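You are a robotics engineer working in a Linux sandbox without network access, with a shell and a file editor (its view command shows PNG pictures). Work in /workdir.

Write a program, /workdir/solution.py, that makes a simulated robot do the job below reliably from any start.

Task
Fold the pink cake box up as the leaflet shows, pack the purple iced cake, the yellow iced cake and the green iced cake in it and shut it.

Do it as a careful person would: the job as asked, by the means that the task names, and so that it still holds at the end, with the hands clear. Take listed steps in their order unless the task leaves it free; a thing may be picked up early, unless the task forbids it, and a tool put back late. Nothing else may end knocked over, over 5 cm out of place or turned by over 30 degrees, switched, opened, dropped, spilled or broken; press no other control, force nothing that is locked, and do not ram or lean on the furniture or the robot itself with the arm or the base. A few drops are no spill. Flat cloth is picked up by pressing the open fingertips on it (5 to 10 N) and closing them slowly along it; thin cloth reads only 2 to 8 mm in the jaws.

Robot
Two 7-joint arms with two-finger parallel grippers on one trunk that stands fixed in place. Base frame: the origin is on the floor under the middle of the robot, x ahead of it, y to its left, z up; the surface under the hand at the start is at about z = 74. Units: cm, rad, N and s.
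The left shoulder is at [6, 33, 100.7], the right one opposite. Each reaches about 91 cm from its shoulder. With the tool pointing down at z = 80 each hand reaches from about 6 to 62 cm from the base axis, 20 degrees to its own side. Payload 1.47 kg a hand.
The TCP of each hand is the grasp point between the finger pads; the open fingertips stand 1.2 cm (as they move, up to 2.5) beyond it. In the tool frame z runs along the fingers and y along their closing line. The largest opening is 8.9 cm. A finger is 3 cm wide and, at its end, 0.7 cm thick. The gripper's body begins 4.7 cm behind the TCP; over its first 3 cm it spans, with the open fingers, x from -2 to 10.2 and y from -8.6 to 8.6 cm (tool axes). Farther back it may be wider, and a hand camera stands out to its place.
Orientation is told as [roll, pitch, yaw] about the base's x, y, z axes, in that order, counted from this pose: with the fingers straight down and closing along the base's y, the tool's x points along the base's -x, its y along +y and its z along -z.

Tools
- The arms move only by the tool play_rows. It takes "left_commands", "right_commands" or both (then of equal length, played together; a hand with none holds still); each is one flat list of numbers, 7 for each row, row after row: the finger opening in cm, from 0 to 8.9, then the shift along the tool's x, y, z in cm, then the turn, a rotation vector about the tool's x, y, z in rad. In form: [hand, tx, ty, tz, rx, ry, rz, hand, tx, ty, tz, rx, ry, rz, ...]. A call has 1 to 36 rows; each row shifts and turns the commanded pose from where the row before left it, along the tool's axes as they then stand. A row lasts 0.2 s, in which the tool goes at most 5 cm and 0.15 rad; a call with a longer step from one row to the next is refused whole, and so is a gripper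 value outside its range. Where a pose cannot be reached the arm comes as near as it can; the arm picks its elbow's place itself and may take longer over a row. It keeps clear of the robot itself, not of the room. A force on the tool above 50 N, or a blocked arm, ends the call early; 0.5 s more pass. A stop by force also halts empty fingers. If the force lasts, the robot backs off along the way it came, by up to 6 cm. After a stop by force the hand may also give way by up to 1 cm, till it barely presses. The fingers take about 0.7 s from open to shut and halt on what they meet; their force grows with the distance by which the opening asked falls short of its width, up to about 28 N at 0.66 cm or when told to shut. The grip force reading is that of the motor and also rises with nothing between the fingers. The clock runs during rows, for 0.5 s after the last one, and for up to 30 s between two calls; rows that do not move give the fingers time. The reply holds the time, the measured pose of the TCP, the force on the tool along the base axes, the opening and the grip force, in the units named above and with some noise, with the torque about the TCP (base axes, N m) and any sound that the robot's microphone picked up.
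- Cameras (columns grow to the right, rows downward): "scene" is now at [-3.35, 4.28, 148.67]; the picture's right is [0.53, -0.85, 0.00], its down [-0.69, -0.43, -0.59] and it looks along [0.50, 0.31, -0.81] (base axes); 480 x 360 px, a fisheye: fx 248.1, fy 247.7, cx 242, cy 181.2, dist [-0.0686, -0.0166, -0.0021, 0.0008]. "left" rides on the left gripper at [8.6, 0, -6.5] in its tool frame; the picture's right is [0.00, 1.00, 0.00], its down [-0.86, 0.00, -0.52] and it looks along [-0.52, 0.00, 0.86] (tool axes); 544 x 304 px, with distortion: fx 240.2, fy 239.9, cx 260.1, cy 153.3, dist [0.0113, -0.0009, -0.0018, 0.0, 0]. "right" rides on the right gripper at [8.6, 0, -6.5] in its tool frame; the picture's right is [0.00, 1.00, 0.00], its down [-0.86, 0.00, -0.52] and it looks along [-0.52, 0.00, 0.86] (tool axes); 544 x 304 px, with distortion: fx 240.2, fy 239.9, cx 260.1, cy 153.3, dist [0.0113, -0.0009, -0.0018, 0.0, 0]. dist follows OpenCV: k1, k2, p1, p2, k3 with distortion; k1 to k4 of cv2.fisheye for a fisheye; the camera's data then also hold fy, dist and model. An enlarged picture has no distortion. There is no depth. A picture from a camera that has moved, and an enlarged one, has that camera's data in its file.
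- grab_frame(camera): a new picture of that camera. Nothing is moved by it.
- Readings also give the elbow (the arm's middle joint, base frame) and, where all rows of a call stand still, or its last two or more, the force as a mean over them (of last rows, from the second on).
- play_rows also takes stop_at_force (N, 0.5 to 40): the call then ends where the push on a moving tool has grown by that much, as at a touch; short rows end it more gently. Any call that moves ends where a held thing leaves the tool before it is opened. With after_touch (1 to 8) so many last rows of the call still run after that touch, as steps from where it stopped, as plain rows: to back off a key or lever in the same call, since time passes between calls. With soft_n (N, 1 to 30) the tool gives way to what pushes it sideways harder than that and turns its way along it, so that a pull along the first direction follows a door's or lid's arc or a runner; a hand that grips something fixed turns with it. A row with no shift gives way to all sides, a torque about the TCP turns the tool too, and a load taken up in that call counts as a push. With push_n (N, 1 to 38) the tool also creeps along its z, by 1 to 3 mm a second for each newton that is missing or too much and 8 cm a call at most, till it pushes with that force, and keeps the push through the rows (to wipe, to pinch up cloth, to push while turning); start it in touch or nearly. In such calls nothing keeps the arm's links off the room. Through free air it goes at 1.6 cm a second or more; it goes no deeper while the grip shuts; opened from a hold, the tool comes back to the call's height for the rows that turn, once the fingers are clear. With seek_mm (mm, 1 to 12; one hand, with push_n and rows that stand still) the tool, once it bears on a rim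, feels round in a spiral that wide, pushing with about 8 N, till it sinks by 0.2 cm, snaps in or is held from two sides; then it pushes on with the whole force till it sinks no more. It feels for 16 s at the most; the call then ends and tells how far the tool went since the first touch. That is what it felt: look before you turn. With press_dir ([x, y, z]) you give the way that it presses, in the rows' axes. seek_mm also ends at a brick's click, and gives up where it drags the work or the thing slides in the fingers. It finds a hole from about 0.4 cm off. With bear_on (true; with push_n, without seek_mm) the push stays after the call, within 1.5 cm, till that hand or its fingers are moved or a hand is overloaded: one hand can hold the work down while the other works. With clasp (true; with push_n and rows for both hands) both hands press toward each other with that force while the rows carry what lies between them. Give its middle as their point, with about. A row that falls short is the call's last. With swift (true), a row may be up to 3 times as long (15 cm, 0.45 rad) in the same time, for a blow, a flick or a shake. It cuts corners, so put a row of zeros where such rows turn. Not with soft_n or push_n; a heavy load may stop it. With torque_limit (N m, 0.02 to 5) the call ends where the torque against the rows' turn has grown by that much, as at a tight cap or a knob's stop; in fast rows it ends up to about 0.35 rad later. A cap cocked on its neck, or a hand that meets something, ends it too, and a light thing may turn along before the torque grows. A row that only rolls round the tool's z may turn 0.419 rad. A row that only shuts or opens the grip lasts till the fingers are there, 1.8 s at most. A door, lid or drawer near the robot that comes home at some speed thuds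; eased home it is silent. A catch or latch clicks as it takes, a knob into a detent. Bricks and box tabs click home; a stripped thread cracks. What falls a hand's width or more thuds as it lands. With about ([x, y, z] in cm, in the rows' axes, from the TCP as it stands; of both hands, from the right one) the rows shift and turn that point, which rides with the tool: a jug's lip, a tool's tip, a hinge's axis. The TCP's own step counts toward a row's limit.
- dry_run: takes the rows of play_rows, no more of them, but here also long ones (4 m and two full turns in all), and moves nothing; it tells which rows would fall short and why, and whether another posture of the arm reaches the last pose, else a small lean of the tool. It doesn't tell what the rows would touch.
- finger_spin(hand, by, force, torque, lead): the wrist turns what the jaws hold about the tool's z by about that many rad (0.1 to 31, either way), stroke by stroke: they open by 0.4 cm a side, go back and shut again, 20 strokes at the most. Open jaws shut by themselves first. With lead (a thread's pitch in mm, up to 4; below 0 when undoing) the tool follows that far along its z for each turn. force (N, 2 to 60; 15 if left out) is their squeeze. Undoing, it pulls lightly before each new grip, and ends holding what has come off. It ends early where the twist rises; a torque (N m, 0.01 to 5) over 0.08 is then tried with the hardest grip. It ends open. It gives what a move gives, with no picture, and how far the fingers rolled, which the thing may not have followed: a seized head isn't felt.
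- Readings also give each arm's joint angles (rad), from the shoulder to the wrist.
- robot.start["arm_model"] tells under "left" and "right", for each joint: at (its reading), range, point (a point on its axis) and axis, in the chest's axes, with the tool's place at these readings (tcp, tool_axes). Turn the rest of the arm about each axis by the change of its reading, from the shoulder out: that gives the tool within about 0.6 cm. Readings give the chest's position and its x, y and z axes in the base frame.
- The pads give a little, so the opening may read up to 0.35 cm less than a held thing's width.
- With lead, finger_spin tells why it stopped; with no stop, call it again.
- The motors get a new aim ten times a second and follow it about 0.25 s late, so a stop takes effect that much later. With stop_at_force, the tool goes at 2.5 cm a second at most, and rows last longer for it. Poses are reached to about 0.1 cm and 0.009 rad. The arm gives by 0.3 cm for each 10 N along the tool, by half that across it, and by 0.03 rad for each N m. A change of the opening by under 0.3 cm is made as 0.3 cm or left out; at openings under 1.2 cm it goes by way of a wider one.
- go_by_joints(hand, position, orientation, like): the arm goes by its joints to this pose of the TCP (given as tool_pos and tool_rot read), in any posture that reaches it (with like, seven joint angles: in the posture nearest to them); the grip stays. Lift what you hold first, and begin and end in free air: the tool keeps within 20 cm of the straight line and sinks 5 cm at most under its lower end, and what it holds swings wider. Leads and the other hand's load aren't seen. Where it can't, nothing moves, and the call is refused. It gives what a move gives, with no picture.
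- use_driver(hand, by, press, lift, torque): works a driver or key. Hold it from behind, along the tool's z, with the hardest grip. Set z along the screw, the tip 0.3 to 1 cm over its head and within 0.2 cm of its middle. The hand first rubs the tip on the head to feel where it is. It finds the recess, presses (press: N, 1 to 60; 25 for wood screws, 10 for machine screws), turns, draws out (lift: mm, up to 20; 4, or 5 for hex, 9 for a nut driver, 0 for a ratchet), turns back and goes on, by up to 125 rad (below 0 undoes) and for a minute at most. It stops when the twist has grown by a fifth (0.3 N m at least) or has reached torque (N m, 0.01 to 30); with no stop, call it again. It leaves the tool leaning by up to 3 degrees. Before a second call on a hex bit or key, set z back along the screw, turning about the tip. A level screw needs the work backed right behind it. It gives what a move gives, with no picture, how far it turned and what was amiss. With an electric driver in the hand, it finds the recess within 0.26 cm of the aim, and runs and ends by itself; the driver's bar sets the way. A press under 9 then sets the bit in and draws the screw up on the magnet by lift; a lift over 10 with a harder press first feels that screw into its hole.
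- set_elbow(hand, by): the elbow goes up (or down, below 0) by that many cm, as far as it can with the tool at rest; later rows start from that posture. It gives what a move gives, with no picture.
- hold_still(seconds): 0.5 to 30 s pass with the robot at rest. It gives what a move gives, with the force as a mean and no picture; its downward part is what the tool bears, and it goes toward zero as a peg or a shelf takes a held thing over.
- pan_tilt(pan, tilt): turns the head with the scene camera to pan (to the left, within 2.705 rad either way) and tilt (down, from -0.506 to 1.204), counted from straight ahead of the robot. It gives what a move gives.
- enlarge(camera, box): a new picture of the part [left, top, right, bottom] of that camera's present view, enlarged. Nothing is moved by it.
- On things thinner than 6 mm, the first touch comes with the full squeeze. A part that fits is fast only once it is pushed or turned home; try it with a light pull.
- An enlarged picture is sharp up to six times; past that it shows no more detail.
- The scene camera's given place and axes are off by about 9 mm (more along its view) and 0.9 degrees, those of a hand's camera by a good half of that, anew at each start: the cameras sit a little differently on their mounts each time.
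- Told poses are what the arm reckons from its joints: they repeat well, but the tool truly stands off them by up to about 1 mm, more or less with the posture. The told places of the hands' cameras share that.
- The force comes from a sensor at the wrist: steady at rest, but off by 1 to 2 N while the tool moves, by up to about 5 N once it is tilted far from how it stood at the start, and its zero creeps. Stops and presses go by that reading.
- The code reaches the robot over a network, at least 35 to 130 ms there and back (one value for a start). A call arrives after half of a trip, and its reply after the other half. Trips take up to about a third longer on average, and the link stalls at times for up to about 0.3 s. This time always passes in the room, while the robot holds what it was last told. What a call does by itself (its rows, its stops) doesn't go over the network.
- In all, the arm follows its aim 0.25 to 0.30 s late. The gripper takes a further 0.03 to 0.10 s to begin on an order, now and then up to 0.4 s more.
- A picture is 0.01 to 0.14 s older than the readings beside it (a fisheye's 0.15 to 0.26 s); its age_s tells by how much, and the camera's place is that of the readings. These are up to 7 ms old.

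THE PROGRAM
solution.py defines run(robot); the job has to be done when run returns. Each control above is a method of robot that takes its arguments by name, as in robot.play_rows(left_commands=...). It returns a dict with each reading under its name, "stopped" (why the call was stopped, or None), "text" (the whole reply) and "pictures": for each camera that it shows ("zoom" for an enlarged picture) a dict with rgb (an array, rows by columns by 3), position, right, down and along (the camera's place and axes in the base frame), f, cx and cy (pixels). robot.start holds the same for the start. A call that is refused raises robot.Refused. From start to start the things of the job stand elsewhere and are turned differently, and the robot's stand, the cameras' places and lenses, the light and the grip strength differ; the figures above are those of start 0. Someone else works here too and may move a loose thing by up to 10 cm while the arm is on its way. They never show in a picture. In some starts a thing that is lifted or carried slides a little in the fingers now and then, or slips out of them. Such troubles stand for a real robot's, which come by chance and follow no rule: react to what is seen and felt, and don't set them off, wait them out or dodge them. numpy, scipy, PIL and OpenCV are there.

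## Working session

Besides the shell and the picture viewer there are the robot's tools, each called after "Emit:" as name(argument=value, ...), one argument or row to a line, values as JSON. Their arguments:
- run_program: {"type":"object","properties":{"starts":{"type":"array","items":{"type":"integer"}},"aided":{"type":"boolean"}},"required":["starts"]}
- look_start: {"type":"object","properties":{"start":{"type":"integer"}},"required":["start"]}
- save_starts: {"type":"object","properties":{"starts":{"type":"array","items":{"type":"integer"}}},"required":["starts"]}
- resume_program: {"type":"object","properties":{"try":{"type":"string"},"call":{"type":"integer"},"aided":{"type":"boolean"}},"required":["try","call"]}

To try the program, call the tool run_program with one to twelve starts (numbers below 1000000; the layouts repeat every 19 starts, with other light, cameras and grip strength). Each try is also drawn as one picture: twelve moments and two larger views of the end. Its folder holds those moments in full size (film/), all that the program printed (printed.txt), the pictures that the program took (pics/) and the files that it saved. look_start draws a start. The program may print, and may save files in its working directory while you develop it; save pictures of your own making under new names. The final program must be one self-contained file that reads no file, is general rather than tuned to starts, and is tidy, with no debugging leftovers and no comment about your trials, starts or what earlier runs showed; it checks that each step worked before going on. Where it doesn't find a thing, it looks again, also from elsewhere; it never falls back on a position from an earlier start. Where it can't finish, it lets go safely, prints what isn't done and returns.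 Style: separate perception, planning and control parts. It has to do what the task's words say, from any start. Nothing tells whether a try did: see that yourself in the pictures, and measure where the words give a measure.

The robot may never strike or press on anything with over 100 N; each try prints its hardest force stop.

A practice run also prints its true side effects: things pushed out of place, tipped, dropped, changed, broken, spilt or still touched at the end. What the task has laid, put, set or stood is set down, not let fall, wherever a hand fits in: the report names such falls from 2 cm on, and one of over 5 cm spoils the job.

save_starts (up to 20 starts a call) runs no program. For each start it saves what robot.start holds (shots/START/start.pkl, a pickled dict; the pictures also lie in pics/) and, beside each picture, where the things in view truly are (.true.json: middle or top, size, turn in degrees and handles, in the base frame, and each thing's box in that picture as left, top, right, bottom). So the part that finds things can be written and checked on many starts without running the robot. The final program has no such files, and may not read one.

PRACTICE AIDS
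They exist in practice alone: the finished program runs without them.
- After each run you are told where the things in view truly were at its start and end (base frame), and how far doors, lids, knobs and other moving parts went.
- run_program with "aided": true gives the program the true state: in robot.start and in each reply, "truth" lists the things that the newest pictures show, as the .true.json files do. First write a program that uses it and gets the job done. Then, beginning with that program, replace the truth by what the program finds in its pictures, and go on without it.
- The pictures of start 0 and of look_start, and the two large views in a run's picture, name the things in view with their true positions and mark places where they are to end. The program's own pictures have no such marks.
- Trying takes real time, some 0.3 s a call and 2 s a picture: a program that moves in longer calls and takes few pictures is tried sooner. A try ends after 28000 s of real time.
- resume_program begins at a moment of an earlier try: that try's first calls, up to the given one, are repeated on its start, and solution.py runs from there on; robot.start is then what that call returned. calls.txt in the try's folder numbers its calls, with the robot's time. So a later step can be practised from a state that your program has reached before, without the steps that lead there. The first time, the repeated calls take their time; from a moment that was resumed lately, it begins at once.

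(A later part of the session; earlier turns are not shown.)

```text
truly, at the end (base frame, cm): pink cake box middle [50.5, 2.7, 74.1], turned -4.0 degrees; purple iced cake middle [45.7, 3.5, 75.5], turned -94.0 degrees; pink cake box inside top [50.5, 2.9, 74.3], turned -4.0 degrees; yellow iced cake middle [50.5, 3.1, 75.5], turned 89.0 degrees; pink cake box wall top middle [50.0, -3.6, 78.5], turned to 82.1 degrees (shut 90.0, open 0.0); napkin middle [63.0, -34.4, 75.9], its own corners [[61.6, -37.1, 74.0], [52.5, -32.7, 74.1], [61.8, -25.9, 74.6], [75.9, -41.5, 74.1]], 24% lying open; pink cake box front wall middle [50.0, -4.0, 76.3], turned to 89.4 degrees (shut 90.0, open 0.0); pink cake box left front ear middle [44.1, -3.2, 76.3], turned to 89.6 degrees (shut 90.0, open 0.0); pink cake box inner wall middle [50.0, -3.2, 76.4], turned to 96.9 degrees (shut 90.0, open 0.0); pink cake box lid flap middle [50.1, -2.8, 76.8], turned to 86.6 degrees (shut 90.0, open 0.0); pink cake box right front ear middle [55.9, -4.0, 76.3], turned to 89.6 degrees (shut 90.0, open 0.0); pink cake box left back ear middle [44.8, 9.5, 76.3], turned to 89.4 degrees (shut 90.0, open 0.0); pink cake box back wall middle [51.0, 9.5, 76.3], turned to 87.0 degrees (shut 90.0, open 0.0); pink cake box right back ear middle [57.1, 8.6, 76.3], turned to 89.4 degrees (shut 90.0, open 0.0); pink cake box lid middle [50.5, 3.4, 78.5], turned to 92.8 degrees (shut 90.0, open 0.0); pink cake box left lid wing middle [42.4, 3.7, 76.9], turned to 91.7 degrees (shut 90.0, open 0.0)
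truly, parts that move: pink cake box right front ear turns from 90 (shut) to 0 (open) degrees: -0 at the start, -70.8 to 146 on the way, 89.6 at the end; pink cake box right side turns from 90 (shut) to 0 (open) degrees: 0 at the start, 0 to 158.2 on the way, 90.9 at the end; pink cake box left front ear turns from 90 (shut) to 0 (open) degrees: -0 at the start, -72.5 to 148.6 on the way, 89.6 at the end; pink cake box right back ear turns from 90 (shut) to 0 (open) degrees: 0 at the start, -70.7 to 143.8 on the way, 89.4 at the end; pink cake box front wall turns from 90 (shut) to 0 (open) degrees: -0 at the start, -0 to 90.7 on the way, 89.4 at the end; pink cake box wall top turns from 90 (shut) to 0 (open) degrees: -0 at the start, -0.2 to 98.7 on the way, 82.1 at the end; pink cake box inner wall turns from 90 (shut) to 0 (open) degrees: 0 at the start, 0 to 109.2 on the way, 96.9 at the end; pink cake box left side turns from 90 (shut) to 0 (open) degrees: 0 at the start, 0 to 158.7 on the way, 90.5 at the end
The box is folded, packed and shut.

start 1042: the program ran to its end; ended at 1180 s after 695 calls; force stops 0; side effects: none; picture: runs/087_start1042/film.png
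truly, at the start (base frame, cm): pink cake box middle [40.8, 30.7, 74.1], turned -111.0 degrees; purple iced cake middle [30.6, 54.7, 75.2], turned 54.0 degrees; pink cake box inside top [41.0, 30.7, 74.3], turned -111.0 degrees; yellow iced cake middle [53.0, 49.0, 75.2], turned 127.0 degrees; green iced cake middle [38.4, 11.5, 75.2], turned 13.0 degrees; pink cake box left front ear middle [36.3, 44.1, 74.1], turned to -0.0 degrees (shut 90.0, open 0.0); pink cake box left side middle [44.7, 40.8, 74.1], turned to 0.0 degrees (shut 90.0, open 0.0); pink cake box inner wall middle [28.0, 35.7, 74.1], turned to 0.0 degrees (shut 90.0, open 0.0); pink cake box wall top middle [30.2, 34.8, 74.1], turned to -0.0 degrees (shut 90.0, open 0.0); pink cake box front wall middle [32.6, 33.9, 74.1], turned to -0.0 degrees (shut 90.0, open 0.0); pink cake box right lid wing middle [53.5, 15.3, 74.1], turned to 0.0 degrees (shut 90.0, open 0.0); pink cake box right back ear middle [45.1, 17.5, 74.1], turned to 0.0 degrees (shut 90.0, open 0.0); pink cake box left back ear middle [52.9, 37.6, 74.1], turned to 0.0 degrees (shut 90.0, open 0.0); napkin middle [53.1, -19.4, 75.9], its own corners [[51.6, -22.1, 74.0], [42.6, -17.7, 74.1], [51.8, -10.9, 74.6], [65.9, -26.5, 74.1]], 24% lying open; pink cake box right side middle [36.9, 20.6, 74.1], turned to 0.0 degrees (shut 90.0, open 0.0); pink cake box right front ear middle [28.5, 23.9, 74.1], turned to -0.0 degrees (shut 90.0, open 0.0)
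truly, at the end (base frame, cm): pink cake box middle [43.9, 17.6, 74.1], turned -1.0 degrees; purple iced cake middle [38.9, 18.2, 75.5], turned 86.0 degrees; pink cake box inside top [43.9, 17.8, 74.3], turned -1.0 degrees; yellow iced cake middle [43.9, 18.1, 75.5], turned 90.0 degrees; green iced cake middle [48.8, 18.0, 75.5], turned 88.0 degrees; napkin middle [53.1, -19.4, 75.9], its own corners [[51.6, -22.1, 74.0], [42.6, -17.7, 74.1], [51.8, -10.9, 74.6], [65.9, -26.5, 74.1]], 24% lying open; pink cake box wall top middle [43.7, 11.2, 78.5], turned to 80.9 degrees (shut 90.0, open 0.0); pink cake box front wall middle [43.7, 10.9, 76.3], turned to 89.4 degrees (shut 90.0, open 0.0); pink cake box inner wall middle [43.7, 11.6, 76.4], turned to 98.0 degrees (shut 90.0, open 0.0); pink cake box left front ear middle [37.8, 11.4, 76.3], turned to 89.6 degrees (shut 90.0, open 0.0); pink cake box lid flap middle [43.8, 12.1, 76.4], turned to 85.2 degrees (shut 90.0, open 0.0); pink cake box right front ear middle [49.6, 11.1, 76.2], turned to 89.6 degrees (shut 90.0, open 0.0); pink cake box back wall middle [44.1, 24.3, 76.3], turned to 87.2 degrees (shut 90.0, open 0.0); pink cake box left back ear middle [37.9, 24.1, 76.3], turned to 89.4 degrees (shut 90.0, open 0.0); pink cake box right back ear middle [50.2, 23.8, 76.2], turned to 89.4 degrees (shut 90.0, open 0.0); pink cake box lid middle [43.9, 18.3, 78.3], turned to 94.3 degrees (shut 90.0, open 0.0)
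truly, parts that move: pink cake box left front ear turns from 90 (shut) to 0 (open) degrees: -0 at the start, -72.2 to 149.1 on the way, 89.6 at the end; pink cake box left side turns from 90 (shut) to 0 (open) degrees: 0 at the start, 0 to 158.6 on the way, 90.3 at the end; pink cake box inner wall turns from 90 (shut) to 0 (open) degrees: 0 at the start, 0 to 108.9 on the way, 98 at the end; pink cake box wall top turns from 90 (shut) to 0 (open) degrees: -0 at the start, -0.1 to 99.2 on the way, 80.9 at the end; pink cake box front wall turns from 90 (shut) to 0 (open) degrees: -0 at the start, -0 to 90.8 on the way, 89.4 at the end; pink cake box right lid wing turns from 90 (shut) to 0 (open) degrees: 0 at the start, 0 to 160.6 on the way, 95.4 at the end; pink cake box right back ear turns from 90 (shut) to 0 (open) degrees: 0 at the start, -69.7 to 145.8 on the way, 89.4 at the end; pink cake box left back ear turns from 90 (shut) to 0 (open) degrees: 0 at the start, -72.1 to 142.9 on the way, 89.4 at the end
The box is folded, packed and shut.
```

```bash
cd /workdir; md5sum solution.py; ls runs/087_start1029 runs/087_start1029/film; tail -n 110 runs/087_start1029/calls.txt | cut -c1-200; cat runs/087_start1029/printed.txt | tail -30
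```

```text
114dfbe7dac1f128ee652dea401e078a  solution.py
runs/087_start1029:
calls.txt
film
film.png
pics
printed.txt
solution.py

runs/087_start1029/film:
00_0s.png
01_41s.png
02_89s.png
03_135s.png
04_209s.png
05_303s.png
06_476s.png
07_597s.png
08_737s.png
09_915s.png
10_1066s.png
11_1078s.png
541 951.8 s grab_frame
542 953.6 s play_rows
543 956.1 s go_by_joints
544 957.2 s hold_still
545 957.4 s grab_frame
546 958.9 s play_rows
547 960.0 s hold_still
548 960.1 s grab_frame
549 962.0 s play_rows
550 963.2 s hold_still
551 963.3 s grab_frame
552 965.0 s play_rows
553 966.3 s play_rows
554 967.4 s hold_still
555 968.5 s hold_still
556 969.9 s hold_still
557 970.0 s grab_frame
558 973.3 s play_rows
559 975.3 s go_by_joints
560 980.4 s play_rows
561 981.5 s hold_still
562 982.7 s hold_still
563 983.8 s hold_still
564 983.9 s grab_frame
565 985.4 s play_rows
566 986.7 s play_rows
567 988.6 s play_rows
568 989.8 s hold_still
569 989.9 s grab_frame
570 994.6 s play_rows
571 997.0 s go_by_joints
572 998.7 s play_rows
573 999.8 s hold_still
574 1000.0 s grab_frame
575 1000.1 s enlarge
576 1000.3 s grab_frame
577 1001.8 s play_rows
578 1005.1 s go_by_joints
579 1006.2 s hold_still
580 1006.3 s grab_frame
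581 1007.9 s play_rows
582 1009.0 s hold_still
583 1009.1 s grab_frame
584 1011.0 s play_rows
585 1012.2 s hold_still
586 1012.3 s grab_frame
587 1014.0 s play_rows
588 1015.3 s play_rows
589 1016.5 s hold_still
590 1017.6 s hold_still
591 1018.8 s hold_still
592 1018.9 s grab_frame
593 1020.8 s play_rows
594 1023.5 s go_by_joints
595 1027.8 s play_rows
596 1029.0 s hold_still
597 1030.1 s hold_still
598 1031.4 s play_rows
599 1032.5 s hold_still
600 1033.6 s hold_still
601 1034.8 s hold_still
602 1034.9 s grab_frame
603 1036.5 s play_rows
604 1037.8 s play_rows
605 1039.8 s play_rows
606 1040.9 s hold_still
607 1041.0 s grab_frame
608 1045.5 s play_rows
609 1048.0 s go_by_joints
610 1048.9 s play_rows
611 1050.0 s hold_still
612 1050.2 s grab_frame
613 1050.3 s enlarge
614 1050.5 s grab_frame
615 1052.1 s enlarge
616 1053.2 s play_rows
617 1054.0 s play_rows
618 1055.2 s hold_still
619 1055.3 s grab_frame
620 1055.5 s enlarge
621 1055.7 s grab_frame
622 1057.3 s enlarge
623 1058.4 s play_rows
624 1059.2 s play_rows
625 1060.4 s hold_still
626 1060.5 s grab_frame
627 1060.6 s enlarge
628 1060.8 s grab_frame
629 1062.2 s enlarge
630 1063.3 s play_rows
631 1064.2 s play_rows
632 1065.3 s hold_still
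633 1065.4 s grab_frame
634 1065.6 s enlarge
635 1065.8 s grab_frame
636 1067.5 s enlarge
637 1068.6 s play_rows
638 1069.5 s play_rows
639 1070.6 s hold_still
640 1070.7 s grab_frame
641 1070.9 s enlarge
642 1071.1 s grab_frame
643 1072.7 s enlarge
644 1073.8 s play_rows
645 1074.7 s play_rows
646 1075.8 s hold_still
647 1076.0 s grab_frame
648 1076.1 s enlarge
649 1076.4 s grab_frame
650 1077.7 s enlarge
Could not pack the green cake: the box is not where it was, and is not to be seen
Could not pack the green cake: the box is not where it was, and is not to be seen
Could not pack the green cake: the box is not where it was, and is not to be seen
Could not pack the green cake: the box is not where it was, and is not to be seen
Could not pack the green cake: the box is not where it was, and is not to be seen
Could not pack the green cake: the box is not where it was, and is not to be seen
Not done: pack the green cake, check the packing, shut the lid
```

```bash
cd /workdir; wc -l src/p*.py; cat src/p4.py
```

```text
  163 src/p1.py
  365 src/p2.py
  425 src/p3.py
  231 src/p4.py
  596 src/p5.py
 1780 total


# ======================================================================================================
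# Control
# ======================================================================================================

def false_alarm(stopped, hands):
    """Whether a move was stopped only because the fingers came off the card, or a cake shifted in them."""
    return 'held thing left' in stopped and not any(hand.has_dropped() for hand in hands)


class Rig:
    """The robot, with poses and forces told in the box's frame."""

    def __init__(self, robot, box):
        self.robot, self.box, self.readings = robot, box, robot.start
        self.clicks, self.wall = 0, np.inf
        self.cameras = {name: Camera(name) for name in (LEFT, RIGHT, SCENE)}
        self.hands = {side: Hand(self, side) for side in (LEFT, RIGHT)}
        self.overview = None

    @property
    def frame(self):
        return self.box.frame

    def local(self, tip, rot=None, gap=None):
        """A pose that is given in the world."""
        return Pose(self.frame.to_local(tip), None if rot is None else self.frame.rot.T @ rot, gap)

    def call(self, control, **arguments):
        try:
            reply = getattr(self.robot, control)(**arguments)
        except self.robot.Refused as refusal:
            raise Trouble(f'{control} was refused: {refusal}') from None
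        if 'left_tool_pos' in reply:
            self.readings = reply
        self.clicks += ''.join(re.findall(r'heard:.*', reply.get('text', ''))).count('click')
        return reply

    def wait(self, seconds):
        self.call('hold_still', seconds=seconds)

    def look(self, name):
        picture = Picture(self.call('grab_frame', camera=name)['pictures'][name], self.cameras[name])
        if name == SCENE:
            self.overview = picture
        return picture

    def zoom(self, points):
        """An enlarged picture from the head camera that holds these points of the world."""
        pixels, size = self.overview.project(points), vec(*self.overview.rgb.shape[1::-1])
        half = size / 2 * min(1, ((np.ptp(pixels, axis=0) + 24) / size).max())
        middle = np.clip((pixels.min(0) + pixels.max(0)) / 2, half, size - half)
        reply = self.call('enlarge', camera=SCENE, box=[*(middle - half).tolist(), *(middle + half).tolist()])
        return Picture(reply['pictures']['zoom'], self.cameras[SCENE])

    def move(self, ways, step=4.0, swing=0.13, **options):
        """Take each hand through its way points. Returns True if that ended early at a touch."""
        paths = {hand: trace(hand.pose(), poses, step, swing) for hand, poses in ways.items()}
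        count, done, restarts = max(map(len, paths.values())), 0, 0
        while done < count:
            rows = range(done, min(count, done + 36))
            commands = {hand.side + '_commands': hand.rows([path[min(i, len(path) - 1)] for i in rows])
                        for hand, path in paths.items()}
            stopped = self.call('play_rows', **commands, **options)['stopped']
            for hand in paths:
                hand.update_aim(bool(stopped) or 'push_n' in options)
            if not stopped:
                done = rows.stop
            elif 'as much as was asked' in stopped:
                return True
            elif restarts < 5 and false_alarm(stopped, paths):
                restarts += 1
                done += int(re.search(r'row (\d+)', stopped).group(1)) - 1
            else:
                raise Trouble(stopped)
        return False


class Hand:
    def __init__(self, rig, side):
        self.rig, self.side, self.arm = rig, side, Arm(rig.readings, side)
        self.aim, self.gap = self.tool(), min(8.9, self.read('grip_width'))
        self.grasp, self.strain = None, np.zeros(3)

    def read(self, name):
        return self.rig.readings[f'{self.side}_{name}']

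    def tool(self):
        rot = Rotation.from_euler('xyz', self.read('tool_rot')).as_matrix()
        return vec(*self.read('tool_pos')), rot @ POINTING_DOWN

    def force(self):
        return self.read('contact_force') @ self.rig.frame.rot

    def pose(self, measured=False):
        (tcp, rot), gap = (self.tool(), self.read('grip_width')) if measured else (self.aim, self.gap)
        return Pose(self.rig.frame.to_local(tcp + tip_length(gap) * rot[:, 2]), self.rig.frame.rot.T @ rot, gap)

    def tool_at(self, pose):
        frame = self.rig.frame
        tip, rot, gap = within_reach(Pose(frame.to_world(pose.tip), frame.rot @ pose.rot, pose.gap), self.arm.shoulder)
        return tip - tip_length(gap) * rot[:, 2], rot

    def rows(self, path):
        """The commands that take the aim along a path."""
        commands = []
        for pose in path:
            (tcp, rot), self.aim = self.aim, self.tool_at(pose)
            self.gap = float(np.clip(pose.gap, 0, 8.9))
            commands += [self.gap, *((self.aim[0] - tcp) @ rot), *Rotation.from_matrix(rot.T @ self.aim[1]).as_rotvec()]
        return [float(number) for number in commands]

    def update_aim(self, lost):
        """After a stop, a press or a row that fell short, the robot goes on from where the tool is."""
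        tcp, rot = self.tool()
        astray = norm(tcp - self.aim[0]) > 0.5 or Rotation.from_matrix(rot.T @ self.aim[1]).magnitude() > 0.04
        if lost or (astray and norm(self.force()) < 2.5):
            self.aim = tcp, rot

    def move(self, *ways, **options):
        return self.rig.move({self: ways}, **options)

    def shift(self, *offset, **options):
        self.move(Pose(self.pose().tip + offset), **options)

    def jump(self, pose, may_flip=True):
        """Go to a pose through free air, and over the lid if that stands in the way."""
        if pose.gap is not None and abs(pose.gap - self.gap) > 0.2:
            self.move(Pose(gap=pose.gap))
        start = self.pose().tip
        height = passing_height(self.rig.box, start, pose.tip)
        if height > start[2]:
            self.shift(0, 0, height - start[2])
        self.swing(pose._replace(tip=vec(*pose.tip[:2], max(height, pose.tip[2]))), may_flip)
        if height > pose.tip[2]:
            self.move(pose)

    def swing(self, pose, may_flip):
        """Go to a pose by the joints, in a well-chosen posture. A flipped wrist cannot be stood upright."""
        tcp, rot = self.tool_at(pose._replace(gap=self.gap))
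        if norm(tcp - self.aim[0]) < 1 and np.allclose(rot, self.aim[1], atol=0.05):
            self.move(pose)
            return
        joints = self.arm.posture(tcp, rot, self.read('joint angles'), self.rig.wall, may_flip)
        if joints is None:
            raise Trouble(f'the {self.side} hand does not reach')
        orientation = Rotation.from_matrix(rot @ POINTING_DOWN).as_euler('xyz')
        for _ in range(3):
            stopped = self.rig.call('go_by_joints', hand=self.side, position=tcp.tolist(),
                                    orientation=orientation.tolist(), like=joints.tolist())['stopped']
            self.aim = tcp, rot
            self.update_aim(bool(stopped))
            if not stopped:
                return
            if not false_alarm(stopped, [self]):
                break
        raise Trouble(stopped)

    def come_down(self, *ways, force=6):
        if self.move(*ways, step=0.5, stop_at_force=force):
            raise Trouble(f'the {self.side} hand came down on something')

    def touch(self, pose, depth, force=3):
        """From a pose, go down until the fingers touch. Returns the force read before the touch."""
        self.come_down(pose, STAY, STAY)
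        idle = self.force()
        if not self.move(Pose(pose.tip - depth * UP), step=0.2, stop_at_force=force):
            raise Trouble(f'the {self.side} hand touched nothing')
        return idle

    def press(self, force, shift=(0, 0, 0)):
        """Press straight down, and keep on pressing until this hand moves again."""
        pose = self.pose()
        self.move(Pose(pose.tip + shift), STAY, STAY, STAY, step=0.3, push_n=force, bear_on=True,
                  press_dir=(-UP @ pose.rot).tolist())

    def hold_down(self, hold):
        """Pin the box, and trim the sideways force so that it stays put when the other hand pushes."""
        force = holding_force(self.rig.frame.to_world(hold.spot), self.arm.shoulder)
        self.jump(Pose(hold.spot + 12 * UP, hold.rot, 0))
        idle = self.touch(Pose(hold.spot + 1.5 * UP), 1.5)
        self.press(12)
        felt = self.force() - idle
        excess = felt[:2] * force / max(felt[2], 8) - hold.pull
        for _ in range(3):
            shift = vec(*excess, 0) / 16
            self.strain += shift
            self.press(force, shift)
            excess = (self.force() - idle)[:2] - hold.pull
            if norm(excess) < 2:
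                break

    def let_up(self):
        """Come off what the hand presses on without dragging it."""
        relaxed, self.strain = self.pose().tip - self.strain, np.zeros(3)
        self.move(Pose(relaxed + 1.4 * UP), Pose(relaxed + 4 * UP), step=0.7)
        self.update_aim(True)
        self.shift(*(5 * UP - 5 * self.pose().rot[:, 2]))

    def squeezes(self):
        """Whether the fingers feel something between them. So light a grip takes several readings."""
        forces = [self.read('gripper_force')]
        for _ in range(2):
            self.rig.wait(0.5)
            forces.append(self.read('gripper_force'))
        return np.mean(forces) > 0.35

    def has_dropped(self):
        return bool(self.grasp) and not self.squeezes()

    def foot(self):
        """Where the foot of the carried cake is."""
        return self.pose().tip - self.grasp.height * UP

    def carry(self, *feet, step=2.5):
        self.move(*[Pose(foot + self.grasp.height * UP) for foot in feet], step=step)

    def withdraw(self):
        """Set down what the hand carries, let go, and back out along the fingers."""
        grasp, self.grasp = self.grasp, None
        if grasp and self.squeezes():
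            self.move(Pose(self.pose().tip * (1, 1, 0) + grasp.height * UP), step=0.3, stop_at_force=3)
        if grasp or (self.read('gripper_force') > 5 and self.read('grip_width') > 0.2):
            self.move(Pose(gap=min(8.9, self.read('grip_width') + 2)), STAY, STAY)
        if self.pose().tip[2] < 12:
            self.let_up()

    def look(self):
        self.rig.wait(0.5)
        return self.rig.look(self.side)
```

```bash
cd /workdir; sed -n 330,596p src/p5.py
```

```text
            raise Trouble('there is no room to take it by its ends')
        route = route_to_slot(hand.foot(), slot, hand.side)
        hand.carry(*route[:2])
        hand.jump(hand.pose()._replace(rot=stance(-180)))
        hand.carry(*route[2:])
        self.set_down(colour, hand, slot)
        hand.move(*[Pose(point * (1, 1, 0) + 12 * UP) for point in route[:0:-1]])

    def check_packing(self):
        self.rest(self.left)
        self.right.jump(Pose(vec(0, -8, 12), stance(-180)))
        picture, _ = self.locate(self.right)
        for colour, slot in zip(CAKES, SLOTS):
            if not shows_cake(picture, colour, self.box.frame.to_world(slot)):
                self.pack(colour)

    # -------------------------------------------------------------------------------------- folding

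    def fold(self, name):
        """Fold a side, ear, wing or the flap; bend it further if it springs back too far."""
        fold, is_ear = FOLDS[name], name.endswith('ear')
        hand, bend = self.pin(fold.hold), fold.bend
        for _ in range(2):
            (self.sweep_ear if is_ear else self.bend_over)(hand, name, fold._replace(bend=bend))
            self.box.set_angle(name, 0.58 * bend)
            angle = self.check_fold(hand, name)
            if angle >= fold.least:
                return
            bend += 6
        raise Trouble(f'it stands at {angle:.0f} degrees')

    def check_fold(self, hand, name):
        ears = [ear for ear, panel in PANELS.items() if panel.parent == name]
        for ear in ears:
            self.box.set_angle(ear, -20)
        pictures = self.locate(hand)
        angle = self.measure(name, pictures, -60 if name.endswith('ear') else 0, 106)
        for ear in ears:
            self.measure(ear, pictures, -60, 30)
        return angle

    def prise(self, hand, lever, start, push, stages, back):
        """Raise a panel that lies flat or nearly, by the pad's friction on its edge, and let it sink back."""
        length, rise = lever.length, lever.length * sin(start)
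        edge = length * cos(start) - 0.18 * rise
        idle = hand.touch(lever.at(length + 0.7, 0.7), 1.3, force=2)
        ground = lever.ground = lever.place(hand.pose(measured=True))[1] - 0.05

        def felt(a):
            return (hand.force() - idle) @ (lever.outward * cos(a) + UP * sin(a))

        hand.move(lever.at(length + 0.7, ground), lever.at(edge - 0.6, ground), step=0.4)
        hand.move(lever.at(edge - 0.6 - np.clip((push - 2 - felt(start)) / 16, 0, 0.5), ground), step=0.4)
        lever.hinge = lever.hinge + lever.outward * np.clip(lever.place(hand.pose(True))[0] + 0.15 - edge, -0.4, 0.4)
        radius, angle = length + lever.place(hand.pose())[0] - edge, start

        def on_arc(r, a):
            return lever.at(r * cos(a) - 0.18 * rise, ground + r * sin(a) - rise + 0.02 * np.clip(a - start, 0, 12))

        for stage in (stage for stage in stages if stage > start):
            if felt(angle) < 2:
                raise Trouble('the edge slipped off the pad')
            radius -= np.clip((push - felt(angle)) / 16, -0.4, 0.4)
            hand.move(*[on_arc(radius, a) for a in np.linspace(angle, stage, 4)])
            angle = stage
        sinking = [on_arc(radius + (length - 0.1 - radius) * t ** 3, angle + (max(back, start) - angle) * t)
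                   for t in np.linspace(0.1, 1, 10)]
        hand.move(*sinking, lever.at(length + 0.7, max(length * sin(back) - rise, ground + 0.15)),
                  lever.at(length + 0.7, ground + 0.15), step=0.6)

    def reach_for(self, hand, lever, name):
        """Bring the hand over a panel's edge and look; returns the angle at which the panel stands."""
        hand.jump(lever.at(lever.length + 0.7, 10))
        pictures = self.locate(hand)
        if name not in self.box.loose:
            self.box.set_angle(name, 0)
            return 0
        return self.measure(name, pictures, 0, 120)

    def bend_over(self, hand, name, fold):
        lever = Lever(name, fold.yaw)
        length, start = lever.length, self.reach_for(hand, lever, name)
        if start < 22:
            self.prise(hand, lever, start, 9 if name == 'flap' else 11, (6, 16, 30, 45, 60), 30)
        else:
            hand.move(lever.at(length + 0.7, 0.5))
        aim = fold.bend + 4
        hand.move(*[lever.under_edge(a) for a in range(20, 81, 10)],
                  *[lever.on_face(a) for a in np.linspace(90, aim, 8)], step=0.8)
        for _ in range(5):
            out, up = lever.place(hand.pose(measured=True))
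            lacking = fold.bend - wrap(heading(out, up - HALF), -90) - 0.5
            if lacking < 1.5 or norm(hand.force()) > 25:
                break
            aim += min(8, 1.3 * lacking)
            hand.move(lever.on_face(aim), step=0.3)
        self.rig.wait(fold.dwell)
        sprung = 0.6 * fold.bend
        hand.move(*[lever.on_face(a) for a in np.linspace(aim, sprung, 7)],
                  *[lever.at(length * cos(sprung) + 0.4, up) for up in (length + 0.3, 10)], step=0.8)

    def sweep_ear(self, hand, name, fold):
        def at(angle, gap=0, up=0):
            return ear_pose(name, fold.yaw, angle, gap, up)

        start = min(-35, self.box.angles[name] - 12)
        hand.jump(at(start, 0.6, 9))
        self.locate(hand)
        hand.move(at(start, 0.6))
        hand.move(*[at(a) for a in np.linspace(start, fold.bend, 14)], step=1.2)
        self.rig.wait(fold.dwell)
        hand.move(*[at(a) for a in np.linspace(fold.bend, 80, 6)], at(80, up=9), step=1.5)

    def raise_front_wall(self):
        """Stand the front wall up with the inner wall on top of it; it springs back half way."""
        hand, lever = self.pin(FLOOR_BACK), Lever('front wall', -180, 9.15)
        start = self.reach_for(hand, lever, 'front wall')
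        if start < 6:
            self.prise(hand, lever, start, 8.5, (4, 12, 22), 5)
        else:
            hand.move(lever.at(lever.length + 0.7, 0.5))
        ways = [lever.under_edge(a, np.interp(a, (40, 61), (0.3, 1)), np.interp(a, (30, 50), (0.55, 0)))
                for a in range(2, 81, 6)] + [lever.on_face(86), lever.on_face(92)]
        hand.move(*ways, STAY, STAY, step=0.8)
        hand.move(*ways[:7:-1], lever.at(6.9, 6.5), lever.at(6.9, 12), step=1)
        self.box.set_angle('front wall', 43)
        angle = self.measure('front wall', self.locate(hand), 0, 100)
        if angle < 30:
            raise Trouble(f'it stands at {angle:.0f} degrees')

    def square_sides(self, hand):
        """Nudge both sides upright, so that their ears lie low enough for the inner wall to pass."""
        for sign in (1, -1):
            above, beside, against = [Pose(vec(sign * x, -3, z), stance(-270), 0)
                                      for x, z in ((10.9, 11), (10.9, 3.95), (9.05, 3.95))]
            hand.jump(above)
            hand.move(beside)
            hand.move(against, *[STAY] * 5, beside, step=0.6)
            hand.move(above)

    def squeeze_wall(self, hand):
        """Close the jaws on the rolled wall, lifting so that its tabs slide over the floor; regrip if they stall."""
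        for _ in range(4):
            hand.move(squeeze(2.8, 1.3), STAY, squeeze(2.2, 1.3), STAY, STAY, squeeze(1.6, 1.7), STAY, STAY, step=0.4)
            for height in (2.1, 2.3, 2.5, 2.7):
                hand.move(squeeze(0.9, height)._replace(gap=0), *[STAY] * 5, step=0.4)
                if hand.read('grip_width') < 1.02:
                    return
            hand.move(Pose(gap=2.8), STAY, STAY, STAY, squeeze(2.8, 2.4), step=0.4)

    def roll_inner_wall(self):
        """Tip the inner wall over the ears, straddle the wall and squeeze until the tabs click into the floor."""
        hand = self.pin(FLOOR_BACK)
        self.square_sides(hand)
        above, *approach = pushing_over()
        if 'inner wall' in self.box.loose:
            hand.jump(regaining_wall()[0], may_flip=False)
            if is_rolled(self.box, self.locate(hand)):
                above, *approach = regaining_wall()
        hand.jump(above, may_flip=False)
        self.locate(hand)
        hand.move(approach[0])
        hand.move(*approach[1:5], step=0.6)
        self.box.set_angle('wall top', 45)
        self.box.set_angle('inner wall', 55)
        for way in approach[5:] + [straddle(89, 130, 2.55, 2.9), straddle(89, 145, 2.46, 2.8)]:
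            hand.move(way, step=0.4, swing=0.06)
            if norm(hand.force()) > 27:
                raise Trouble('the wall jams')
        self.squeeze_wall(hand)
        for force in (27, 36):
            if self.rig.clicks < 2:
                hand.move(*[STAY] * 8, push_n=force)
        hand.shift(0, 0, 1, step=0.5)
        hand.move(Pose(gap=3), STAY, squeeze(3, 11), step=1)
        if self.rig.clicks < 2:
            raise Trouble('the tabs did not click home')
        for name, angle in TRAY.items():
            self.box.set_angle(name, angle, loose=False)

    def raise_back_wall(self):
        """With the tray held by its front wall, lift the lid by its flap and push the back wall upright."""
        self.unpin()
        left, right = self.left, self.right
        right.jump(Pose(vec(0, -6.33, 12), stance(-180), 3))
        left.jump(Pose(vec(0, 24, 12), stance(-180), 3.6))
        self.locate(left, right)
        right.move(Pose(vec(0, -6.33, 12)), Pose(vec(0, -6.33, 2)), Pose(gap=0.9), Pose(gap=0), STAY, STAY)
        left.move(Pose(vec(0, 24, 12)), Pose(vec(0, 24, 1.6)))
        left.move(Pose(vec(0, 23.25, 1.6), gap=0), STAY, STAY, STAY, step=0.3)
        lifted = [lifting_flap(angle) for angle in range(0, 49, 6)]
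        left.move(*lifted, *lifted[:1:-1], step=1.5)
        tip = left.pose().tip
        left.move(Pose(tip + (0, 0.4, 0), gap=3.6), STAY, Pose(tip + (0, 0.5, 5)))
        left.move(Pose(vec(0, 26.5, 11), stance(-180, 15, 90), 0), Pose(vec(0, 26.5, 2.5), stance(-180, 20, 90)),
                  Pose(vec(0, 24, 0.9), stance(-180, 28, 90)))
        pushes = [pushing_lid(wall, wall / 8) for wall in range(10, 91, 5)]
        left.move(*pushes, pushing_lid(90, 15), pushing_lid(90, 20), step=1.2)
        self.rig.wait(8)
        left.move(*pushes[:6:-1], Pose(vec(0, 22, 13), stance(-180, 30, 90)), Pose(vec(0, 26, 20), stance(-180)),
                  step=1.2)
        right.move(Pose(gap=3), STAY, Pose(vec(0, -6.33, 12)))
        self.box.set_angle('back wall', 46)
        self.box.set_angle('lid', 6)
        angle = self.measure('back wall', self.locate(right), 0, 100)
        if angle < 30:
            raise Trouble(f'it stands at {angle:.0f} degrees')

    def swing_lid(self):
        """With the tray held down by its front wall, push the lid over until its flap hangs above that wall."""
        left, right = self.left, self.right
        self.rest(left)
        right.jump(Pose(vec(0, -8, 12), stance(-180)))
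        self.locate(right)
        wall_top = vec(0, -6.15, WALL + 2 * HALF + 0.57)
        right.jump(Pose(wall_top + (0, -2, 8), stance(-180, 62, -90), 0))
        right.touch(Pose(wall_top + 0.6 * UP), 1.5)
        right.press(8, -0.3 * UP)
        stroke = swinging_lid(bent=self.box.angles['lid'] > 20)
        self.box.set_angle('lid', 40)
        left.move(Pose(vec(0, 26, 18), gap=0), Pose(vec(0, 23, 13), stance(-180, 30, 90)), step=1.5)
        if left.move(*stroke, step=1.5, stop_at_force=18):
            raise Trouble('the lid catches')
        tip = right.pose().tip
        right.move(Pose(tip + (0, 0, 0.6)), Pose(tip + (0, -0.5, 1.1)), Pose(tip + (0, -3.5, 1.1)), step=0.4)
        right.update_aim(True)

    def tuck_flap(self, deeper):
        """Guide the flap in behind the inner wall while the lid comes down, and press the lid home.
        Returns whether that went without a jam."""
        left, right = self.left, self.right
        right.move(guiding_flap(60, 60, 2.4, 1.2), step=1)
        right.move(*[guiding_flap(60, *at) for at in ((62, 2.9), (80, 2.7), (95, 2.5), (108, 2.4, -deeper))], step=0.6)
        stages = [*np.linspace((60, 108, 2.4, -deeper), (77, 118, 1.3, -deeper), 8), (79, 113, 0.95), (81, 106, 0.6)]
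        self.rig.move({left: [pushing_lid(90, stage[0], 6.7) for stage in stages],
                       right: [guiding_flap(*stage) for stage in stages]})
        tip = right.pose().tip
        right.move(Pose(tip + (0, -3, 1)), Pose(tip + (0, -6, 6)), step=1.5)
        for lid in (85, 89, 92):
            if norm(left.force()) > 12:
                break
            left.move(pushing_lid(90, lid, 6.7), step=0.4)
        else:
            return True
        left.move(pushing_lid(90, 60, 6.7), step=0.6)
        return False

    def shut_lid(self):
        left, right = self.left, self.right
        self.swing_lid()
        if not any(self.tuck_flap(deeper) for deeper in (0, 0.3, 0.5)):
            raise Trouble('the lid jams')
        self.rig.wait(3)
        left.shift(0, 3, 8, step=1)
        self.rest(left)
        right.jump(Pose(vec(0, -14, 16), stance(-180)))
        self.rig.wait(3)
        for name, angle in SHUT.items():
            self.box.set_angle(name, angle)
        angle = self.measure('lid', self.locate(right), 30, 100)
        if angle < 84:
            raise Trouble(f'it stands at {angle:.0f} degrees')
        self.rest(right)


def run(robot):
    Job(robot).run()
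```

```bash
cd /workdir; ls runs/087_start1029/pics | grep png | tail -n 70 | tr '\n' ' '; cat dev/mont.py
```

```text
426_right.png 427_zoom.png 452_left.png 454_right.png 455_zoom.png 465_left.png 466_zoom.png 482_left.png 483_zoom.png 490_left.png 492_right.png 493_zoom.png 503_left.png 504_zoom.png 521_left.png 522_zoom.png 529_left.png 531_right.png 532_zoom.png 541_left.png 542_zoom.png 559_left.png 560_zoom.png 569_left.png 571_right.png 572_zoom.png 585_right.png 586_zoom.png 590_right.png 591_zoom.png 592_scene.png 596_left.png 599_left.png 602_left.png 608_left.png 615_left.png 620_left.png 625_right.png 626_zoom.png 627_scene.png 631_left.png 634_left.png 637_left.png 643_left.png 653_left.png 658_left.png 663_right.png 664_zoom.png 665_scene.png 666_zoom.png 670_right.png 671_zoom.png 672_scene.png 673_zoom.png 677_right.png 678_zoom.png 679_scene.png 680_zoom.png 684_right.png 685_zoom.png 686_scene.png 687_zoom.png 691_right.png 692_zoom.png 693_scene.png 694_zoom.png 698_right.png 699_zoom.png 700_scene.png 701_zoom.png import sys
from PIL import Image, ImageDraw
def mont(files,cols,w=None,out='/tmp/a.png',rot=0):
    ims=[Image.open(f).convert('RGB') for f in files]
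    if rot: ims=[i.rotate(rot,expand=True) for i in ims]
    if w: ims=[i.resize((w,int(w*i.size[1]/i.size[0])),Image.LANCZOS) for i in ims]
    cw=max(i.size[0] for i in ims); rows=[ims[k:k+cols] for k in range(0,len(ims),cols)]
    hs=[max(i.size[1] for i in r) for r in rows]
    W=Image.new('RGB',(cw*cols,sum(hs))); d=ImageDraw.Draw(W); y=0;k=0
    for r,h in zip(rows,hs):
        for j,i in enumerate(r):
            W.paste(i,(j*cw,y)); f=files[k].split('/'); d.text((j*cw+3,y+3),(f[-3][-12:]+' ' if len(f)>2 else '')+f[-1],fill=(255,255,0)); k+=1
        y+=h
    W.save(out)
if __name__=='__main__':
    mont(sys.argv[3:],int(sys.argv[1]),int(sys.argv[2]) or None)
```

View /workdir/runs/087_start1029/film.png

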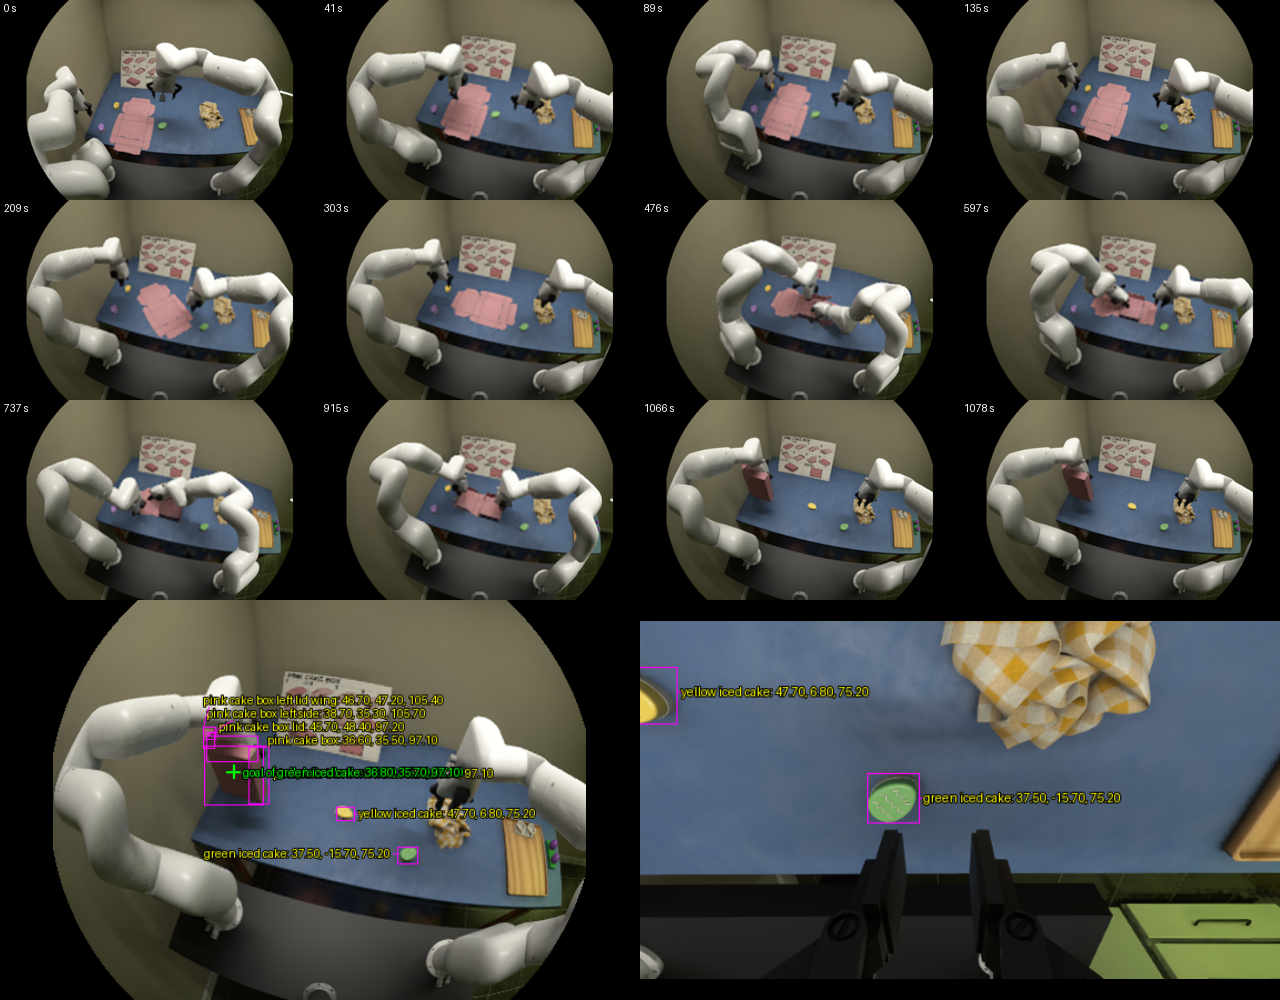

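```bash
cd /workdir; P=runs/087_start1029/pics; python3 dev/mont.py 3 540 $P/615_left.png $P/620_left.png $P/626_zoom.png $P/631_left.png $P/634_left.png $P/637_left.png $P/643_left.png $P/653_left.png $P/658_left.png $P/663_right.png $P/664_zoom.png $P/666_zoom.png; sed -n 150,330p src/p5.py
```

```text
        if self.see_cake(colour, [*pictures, self.rig.look(SCENE)], middle, 48):
            return
        for hand, shift in ((self.left, 25), (self.right, -25), (self.left, 12), (self.right, -10)):
            target = vec(middle[0], min(middle[1] + shift, self.rig.wall - 14), middle[2])
            hand.jump(self.rig.local(*view_pose(target, 0, 29, hand.arm.shoulder)))
            pictures = [hand.look(), self.rig.look(SCENE)]
            self.rest(hand)
            if self.see_cake(colour, pictures, middle, 48):
                return
        raise Trouble(f'the {colour} cake is not to be seen')

    # ------------------------------------------------------------------------------- getting ready

    def find_blank(self):
        for pan in (0.25, 0.7, -0.2):
            self.rig.call('pan_tilt', pan=pan, tilt=0.95)
            self.rig.wait(0.5)
            picture = self.rig.look(SCENE)
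            guess_cast(picture)
            self.box.frame, score = search_box(picture, self.box)
            if score > 0.55:
                fit_box(self.box, [picture], reaches=(2, 1))
                return
            self.right.jump(self.rig.local(AHEAD + (-10, -45, 28), stance(-180)))
        raise Trouble('the blank is not to be seen')

    def survey(self):
        """Find the blank, feel the table's height, calibrate the cameras on the blank and map the table."""
        self.find_blank()
        self.rest(self.right)
        self.left.jump(self.rig.local(self.box.frame.to_world(MIDDLE + 14 * UP), stance(-180), 0))
        self.left.touch(Pose(MIDDLE + 2.5 * UP), 5)
        touched = self.box.frame.to_world(self.left.pose(measured=True).tip)
        self.box.frame.origin[2] = touched[2] - 2 * HALF - 0.05
        self.left.shift(0, 0, 14)
        pictures = self.views(self.left, (0, 0), (0, -90), (16, -90)) + [self.rig.look(SCENE)]
        pictures += self.views(self.left, (-3, 90))
        self.calibrate(pictures + [self.close_up()])
        if np.any(np.abs(self.box.frame.to_local(touched) - MIDDLE) > (7.5, 19, 1)):
            raise Trouble('the blank has moved')
        self.map_table(pictures)
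        self.rest(self.left)
        pictures += self.views(self.right, (-8, 0), (-6, -90)) + [self.rig.look(SCENE)]
        self.rest(self.right)
        pictures += [self.rig.look(SCENE), self.close_up()]
        self.calibrate(pictures)
        for colour in CAKES:
            self.search_cake(colour, pictures)
        self.map_table(pictures)
        self.goal = work_frame(self.table, self.box.frame.origin[2])

    def map_table(self, pictures):
        for colour in CAKES:
            self.see_cake(colour, pictures, self.box.frame.to_world(MIDDLE), 48)
        self.table = Table(pictures, self.box, self.cakes.values())
        self.rig.wall = self.table.wall

    def place_blank(self):
        """Move the cakes out of the way, and slide the blank stroke by stroke to where it is folded."""
        for _ in range(16):
            self.rest(self.left)
            self.rest(self.right)
            self.locate(self.left, self.right)
            frames = slide_path(self.box.frame, self.goal, self.table)
            pictures = [self.rig.look(SCENE)]
            for colour in CAKES:
                self.see_cake(colour, pictures, self.box.frame.to_world(MIDDLE), 48)
            in_the_way = [colour for colour in CAKES if not out_of_the_way(self.cakes[colour].centre, frames)]
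            if in_the_way:
                for colour in in_the_way:
                    hand = self.hand_for(colour)
                    self.take(colour, hand)
                    self.park(colour, hand, frames)
            elif norm(self.box.frame.origin - self.goal.origin) > 1.2 or abs(wrap(self.box.frame.yaw)) > 4:
                self.slide(first_stroke(frames))
            else:
                pictures = self.views(self.left, (0, -90), (0, 90))
                self.rest(self.left)
                pictures += self.views(self.right, (-5, 180), (-5, 0))
                self.rest(self.right)
                return self.calibrate(pictures + [self.close_up()])
        raise Trouble('the blank does not get there')

    def slide(self, frames):
        """Press on the blank with a fingertip of each hand and take it through these frames."""
        spots = slide_spots(frames, self.rig.wall)
        paths = {hand: slide_poses(frames, spots[side], hand.arm.shoulder) for side, hand in self.rig.hands.items()}
        for hand, (first, *_) in paths.items():
            hand.jump(self.rig.local(first.tip + 10 * UP, first.rot, 0))
        self.locate(self.left, self.right)
        if self.box.frame.distance(frames[0]) > 1.5:
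            return
        for hand, path in paths.items():
            hand.touch(self.rig.local(path[0].tip + 1.5 * UP), 1.8)
            height = hand.pose().tip[2] - 0.3
            paths[hand] = [self.rig.local(pose.tip + height * UP, pose.rot) for pose in path]
        self.rig.move({hand: path[:1] for hand, path in paths.items()})
        self.rig.move(paths, stop_at_force=34)
        self.rig.move({hand: [Pose(hand.pose().tip + 7 * UP)] for hand in paths})
        self.box.frame = frames[-1]

    # ---------------------------------------------------------------------------------------- cakes

    def hand_for(self, colour):
        middle = self.box.frame.to_world(MIDDLE)
        return self.left if self.cakes[colour].centre[1] > middle[1] else self.right

    def surroundings(self, colour, hand):
        others = [cake for other, cake in self.cakes.items() if other != colour]
        return Surroundings(self.table, hand.arm.shoulder, self.box, others)

    def take(self, colour, hand):
        """Look at the cake from just above it, grip it gently and lift it."""
        for _ in range(6):
            expected, around = self.cakes[colour], self.surroundings(colour, hand)
            grasp = around.grasp(expected)
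            hand.jump(self.rig.local(*grasp.at(expected.centre + 8.5 * UP)))
            if not self.see_cake(colour, [hand.look()], expected.centre, 15):
                self.rest(hand)
                self.search_cake(colour)
                continue
            cake = self.cakes[colour]
            twist = wrap(cake.yaw - expected.yaw, -90, 180)
            grasp = grasp._replace(yaw=grasp.yaw + twist)
            if norm(cake.centre - expected.centre) > 1.5 or abs(twist) > 20 or not around.allows(grasp, cake):
                continue
            if not self.reach_round(colour, hand, grasp):
                hand.shift(0, 0, 8.5)
                continue
            hand.move(Pose(gap=grasp.shut), STAY, STAY, STAY)
            hand.grasp = grasp
            hand.shift(0, 0, OVER_WALL if self.in_tray(cake) else CARRY, step=1.5)
            return self.check_held(colour, hand)
        raise Trouble(f'the {colour} cake does not keep still')

    def reach_round(self, colour, hand, grasp):
        """Lower the open fingers round the cake for as long as it is seen in its place."""
        foot = self.cakes[colour].centre
        hand.move(self.rig.local(*grasp.at(foot + 2.5 * UP)), step=2)
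        if not shows_cake(hand.look(), colour, foot):
            return False
        hand.come_down(self.rig.local(*grasp.at(foot)), force=2.5)
        return shows_cake(hand.look(), colour, foot)

    def check_held(self, colour, hand):
        if hand.has_dropped() or not shows_cake(hand.look(), colour, self.box.frame.to_world(hand.foot())):
            raise Trouble(f'the {colour} cake is not in the hand')

    def set_down(self, colour, hand, foot):
        """Lower the cake to that place in the box's frame, let go, and see that it stands there."""
        self.check_held(colour, hand)
        hand.carry(foot + UP, step=1.2)
        grasp, hand.grasp = hand.grasp, None
        hand.move(Pose(foot + (grasp.height - 0.1) * UP), STAY, step=0.6)
        hand.move(Pose(gap=grasp.shut + 1.6), STAY, STAY, Pose(foot + 9 * UP))
        self.cakes[colour] = self.cakes[colour]._replace(centre=self.box.frame.to_world(foot * (1, 1, 0)))
        if not shows_cake(hand.look(), colour, self.box.frame.to_world(foot)):
            raise Trouble(f'the {colour} cake is not where it was put')

    def park(self, colour, hand, frames):
        """Set the held cake down out of the way."""
        spot = self.surroundings(colour, hand).parking_spot(self.cakes[colour], hand.grasp, frames)
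        foot = self.box.frame.to_local(spot)
        hand.carry(foot + hand.foot()[2] * UP)
        self.set_down(colour, hand, foot)

    def pack(self, colour):
        for hand in (self.left, self.right):
            self.rest(hand)
        self.locate(self.right)
        self.search_cake(colour)
        hand, slot, cake = self.hand_for(colour), SLOTS[CAKES.index(colour)], self.cakes[colour]
        askew = abs(wrap(cake.yaw - self.box.frame.yaw - 90, -90, 180))
        if np.all(np.abs(self.box.frame.to_local(cake.centre) - slot) < (0.4, 1.5, 1)) and askew < 12:
            return
        self.take(colour, hand)
        if not hand.grasp.fits_tray:
            self.park(colour, hand, [self.box.frame])
            self.take(colour, hand)
        if not hand.grasp.fits_tray:
            raise Trouble('there is no room to take it by its ends')
```

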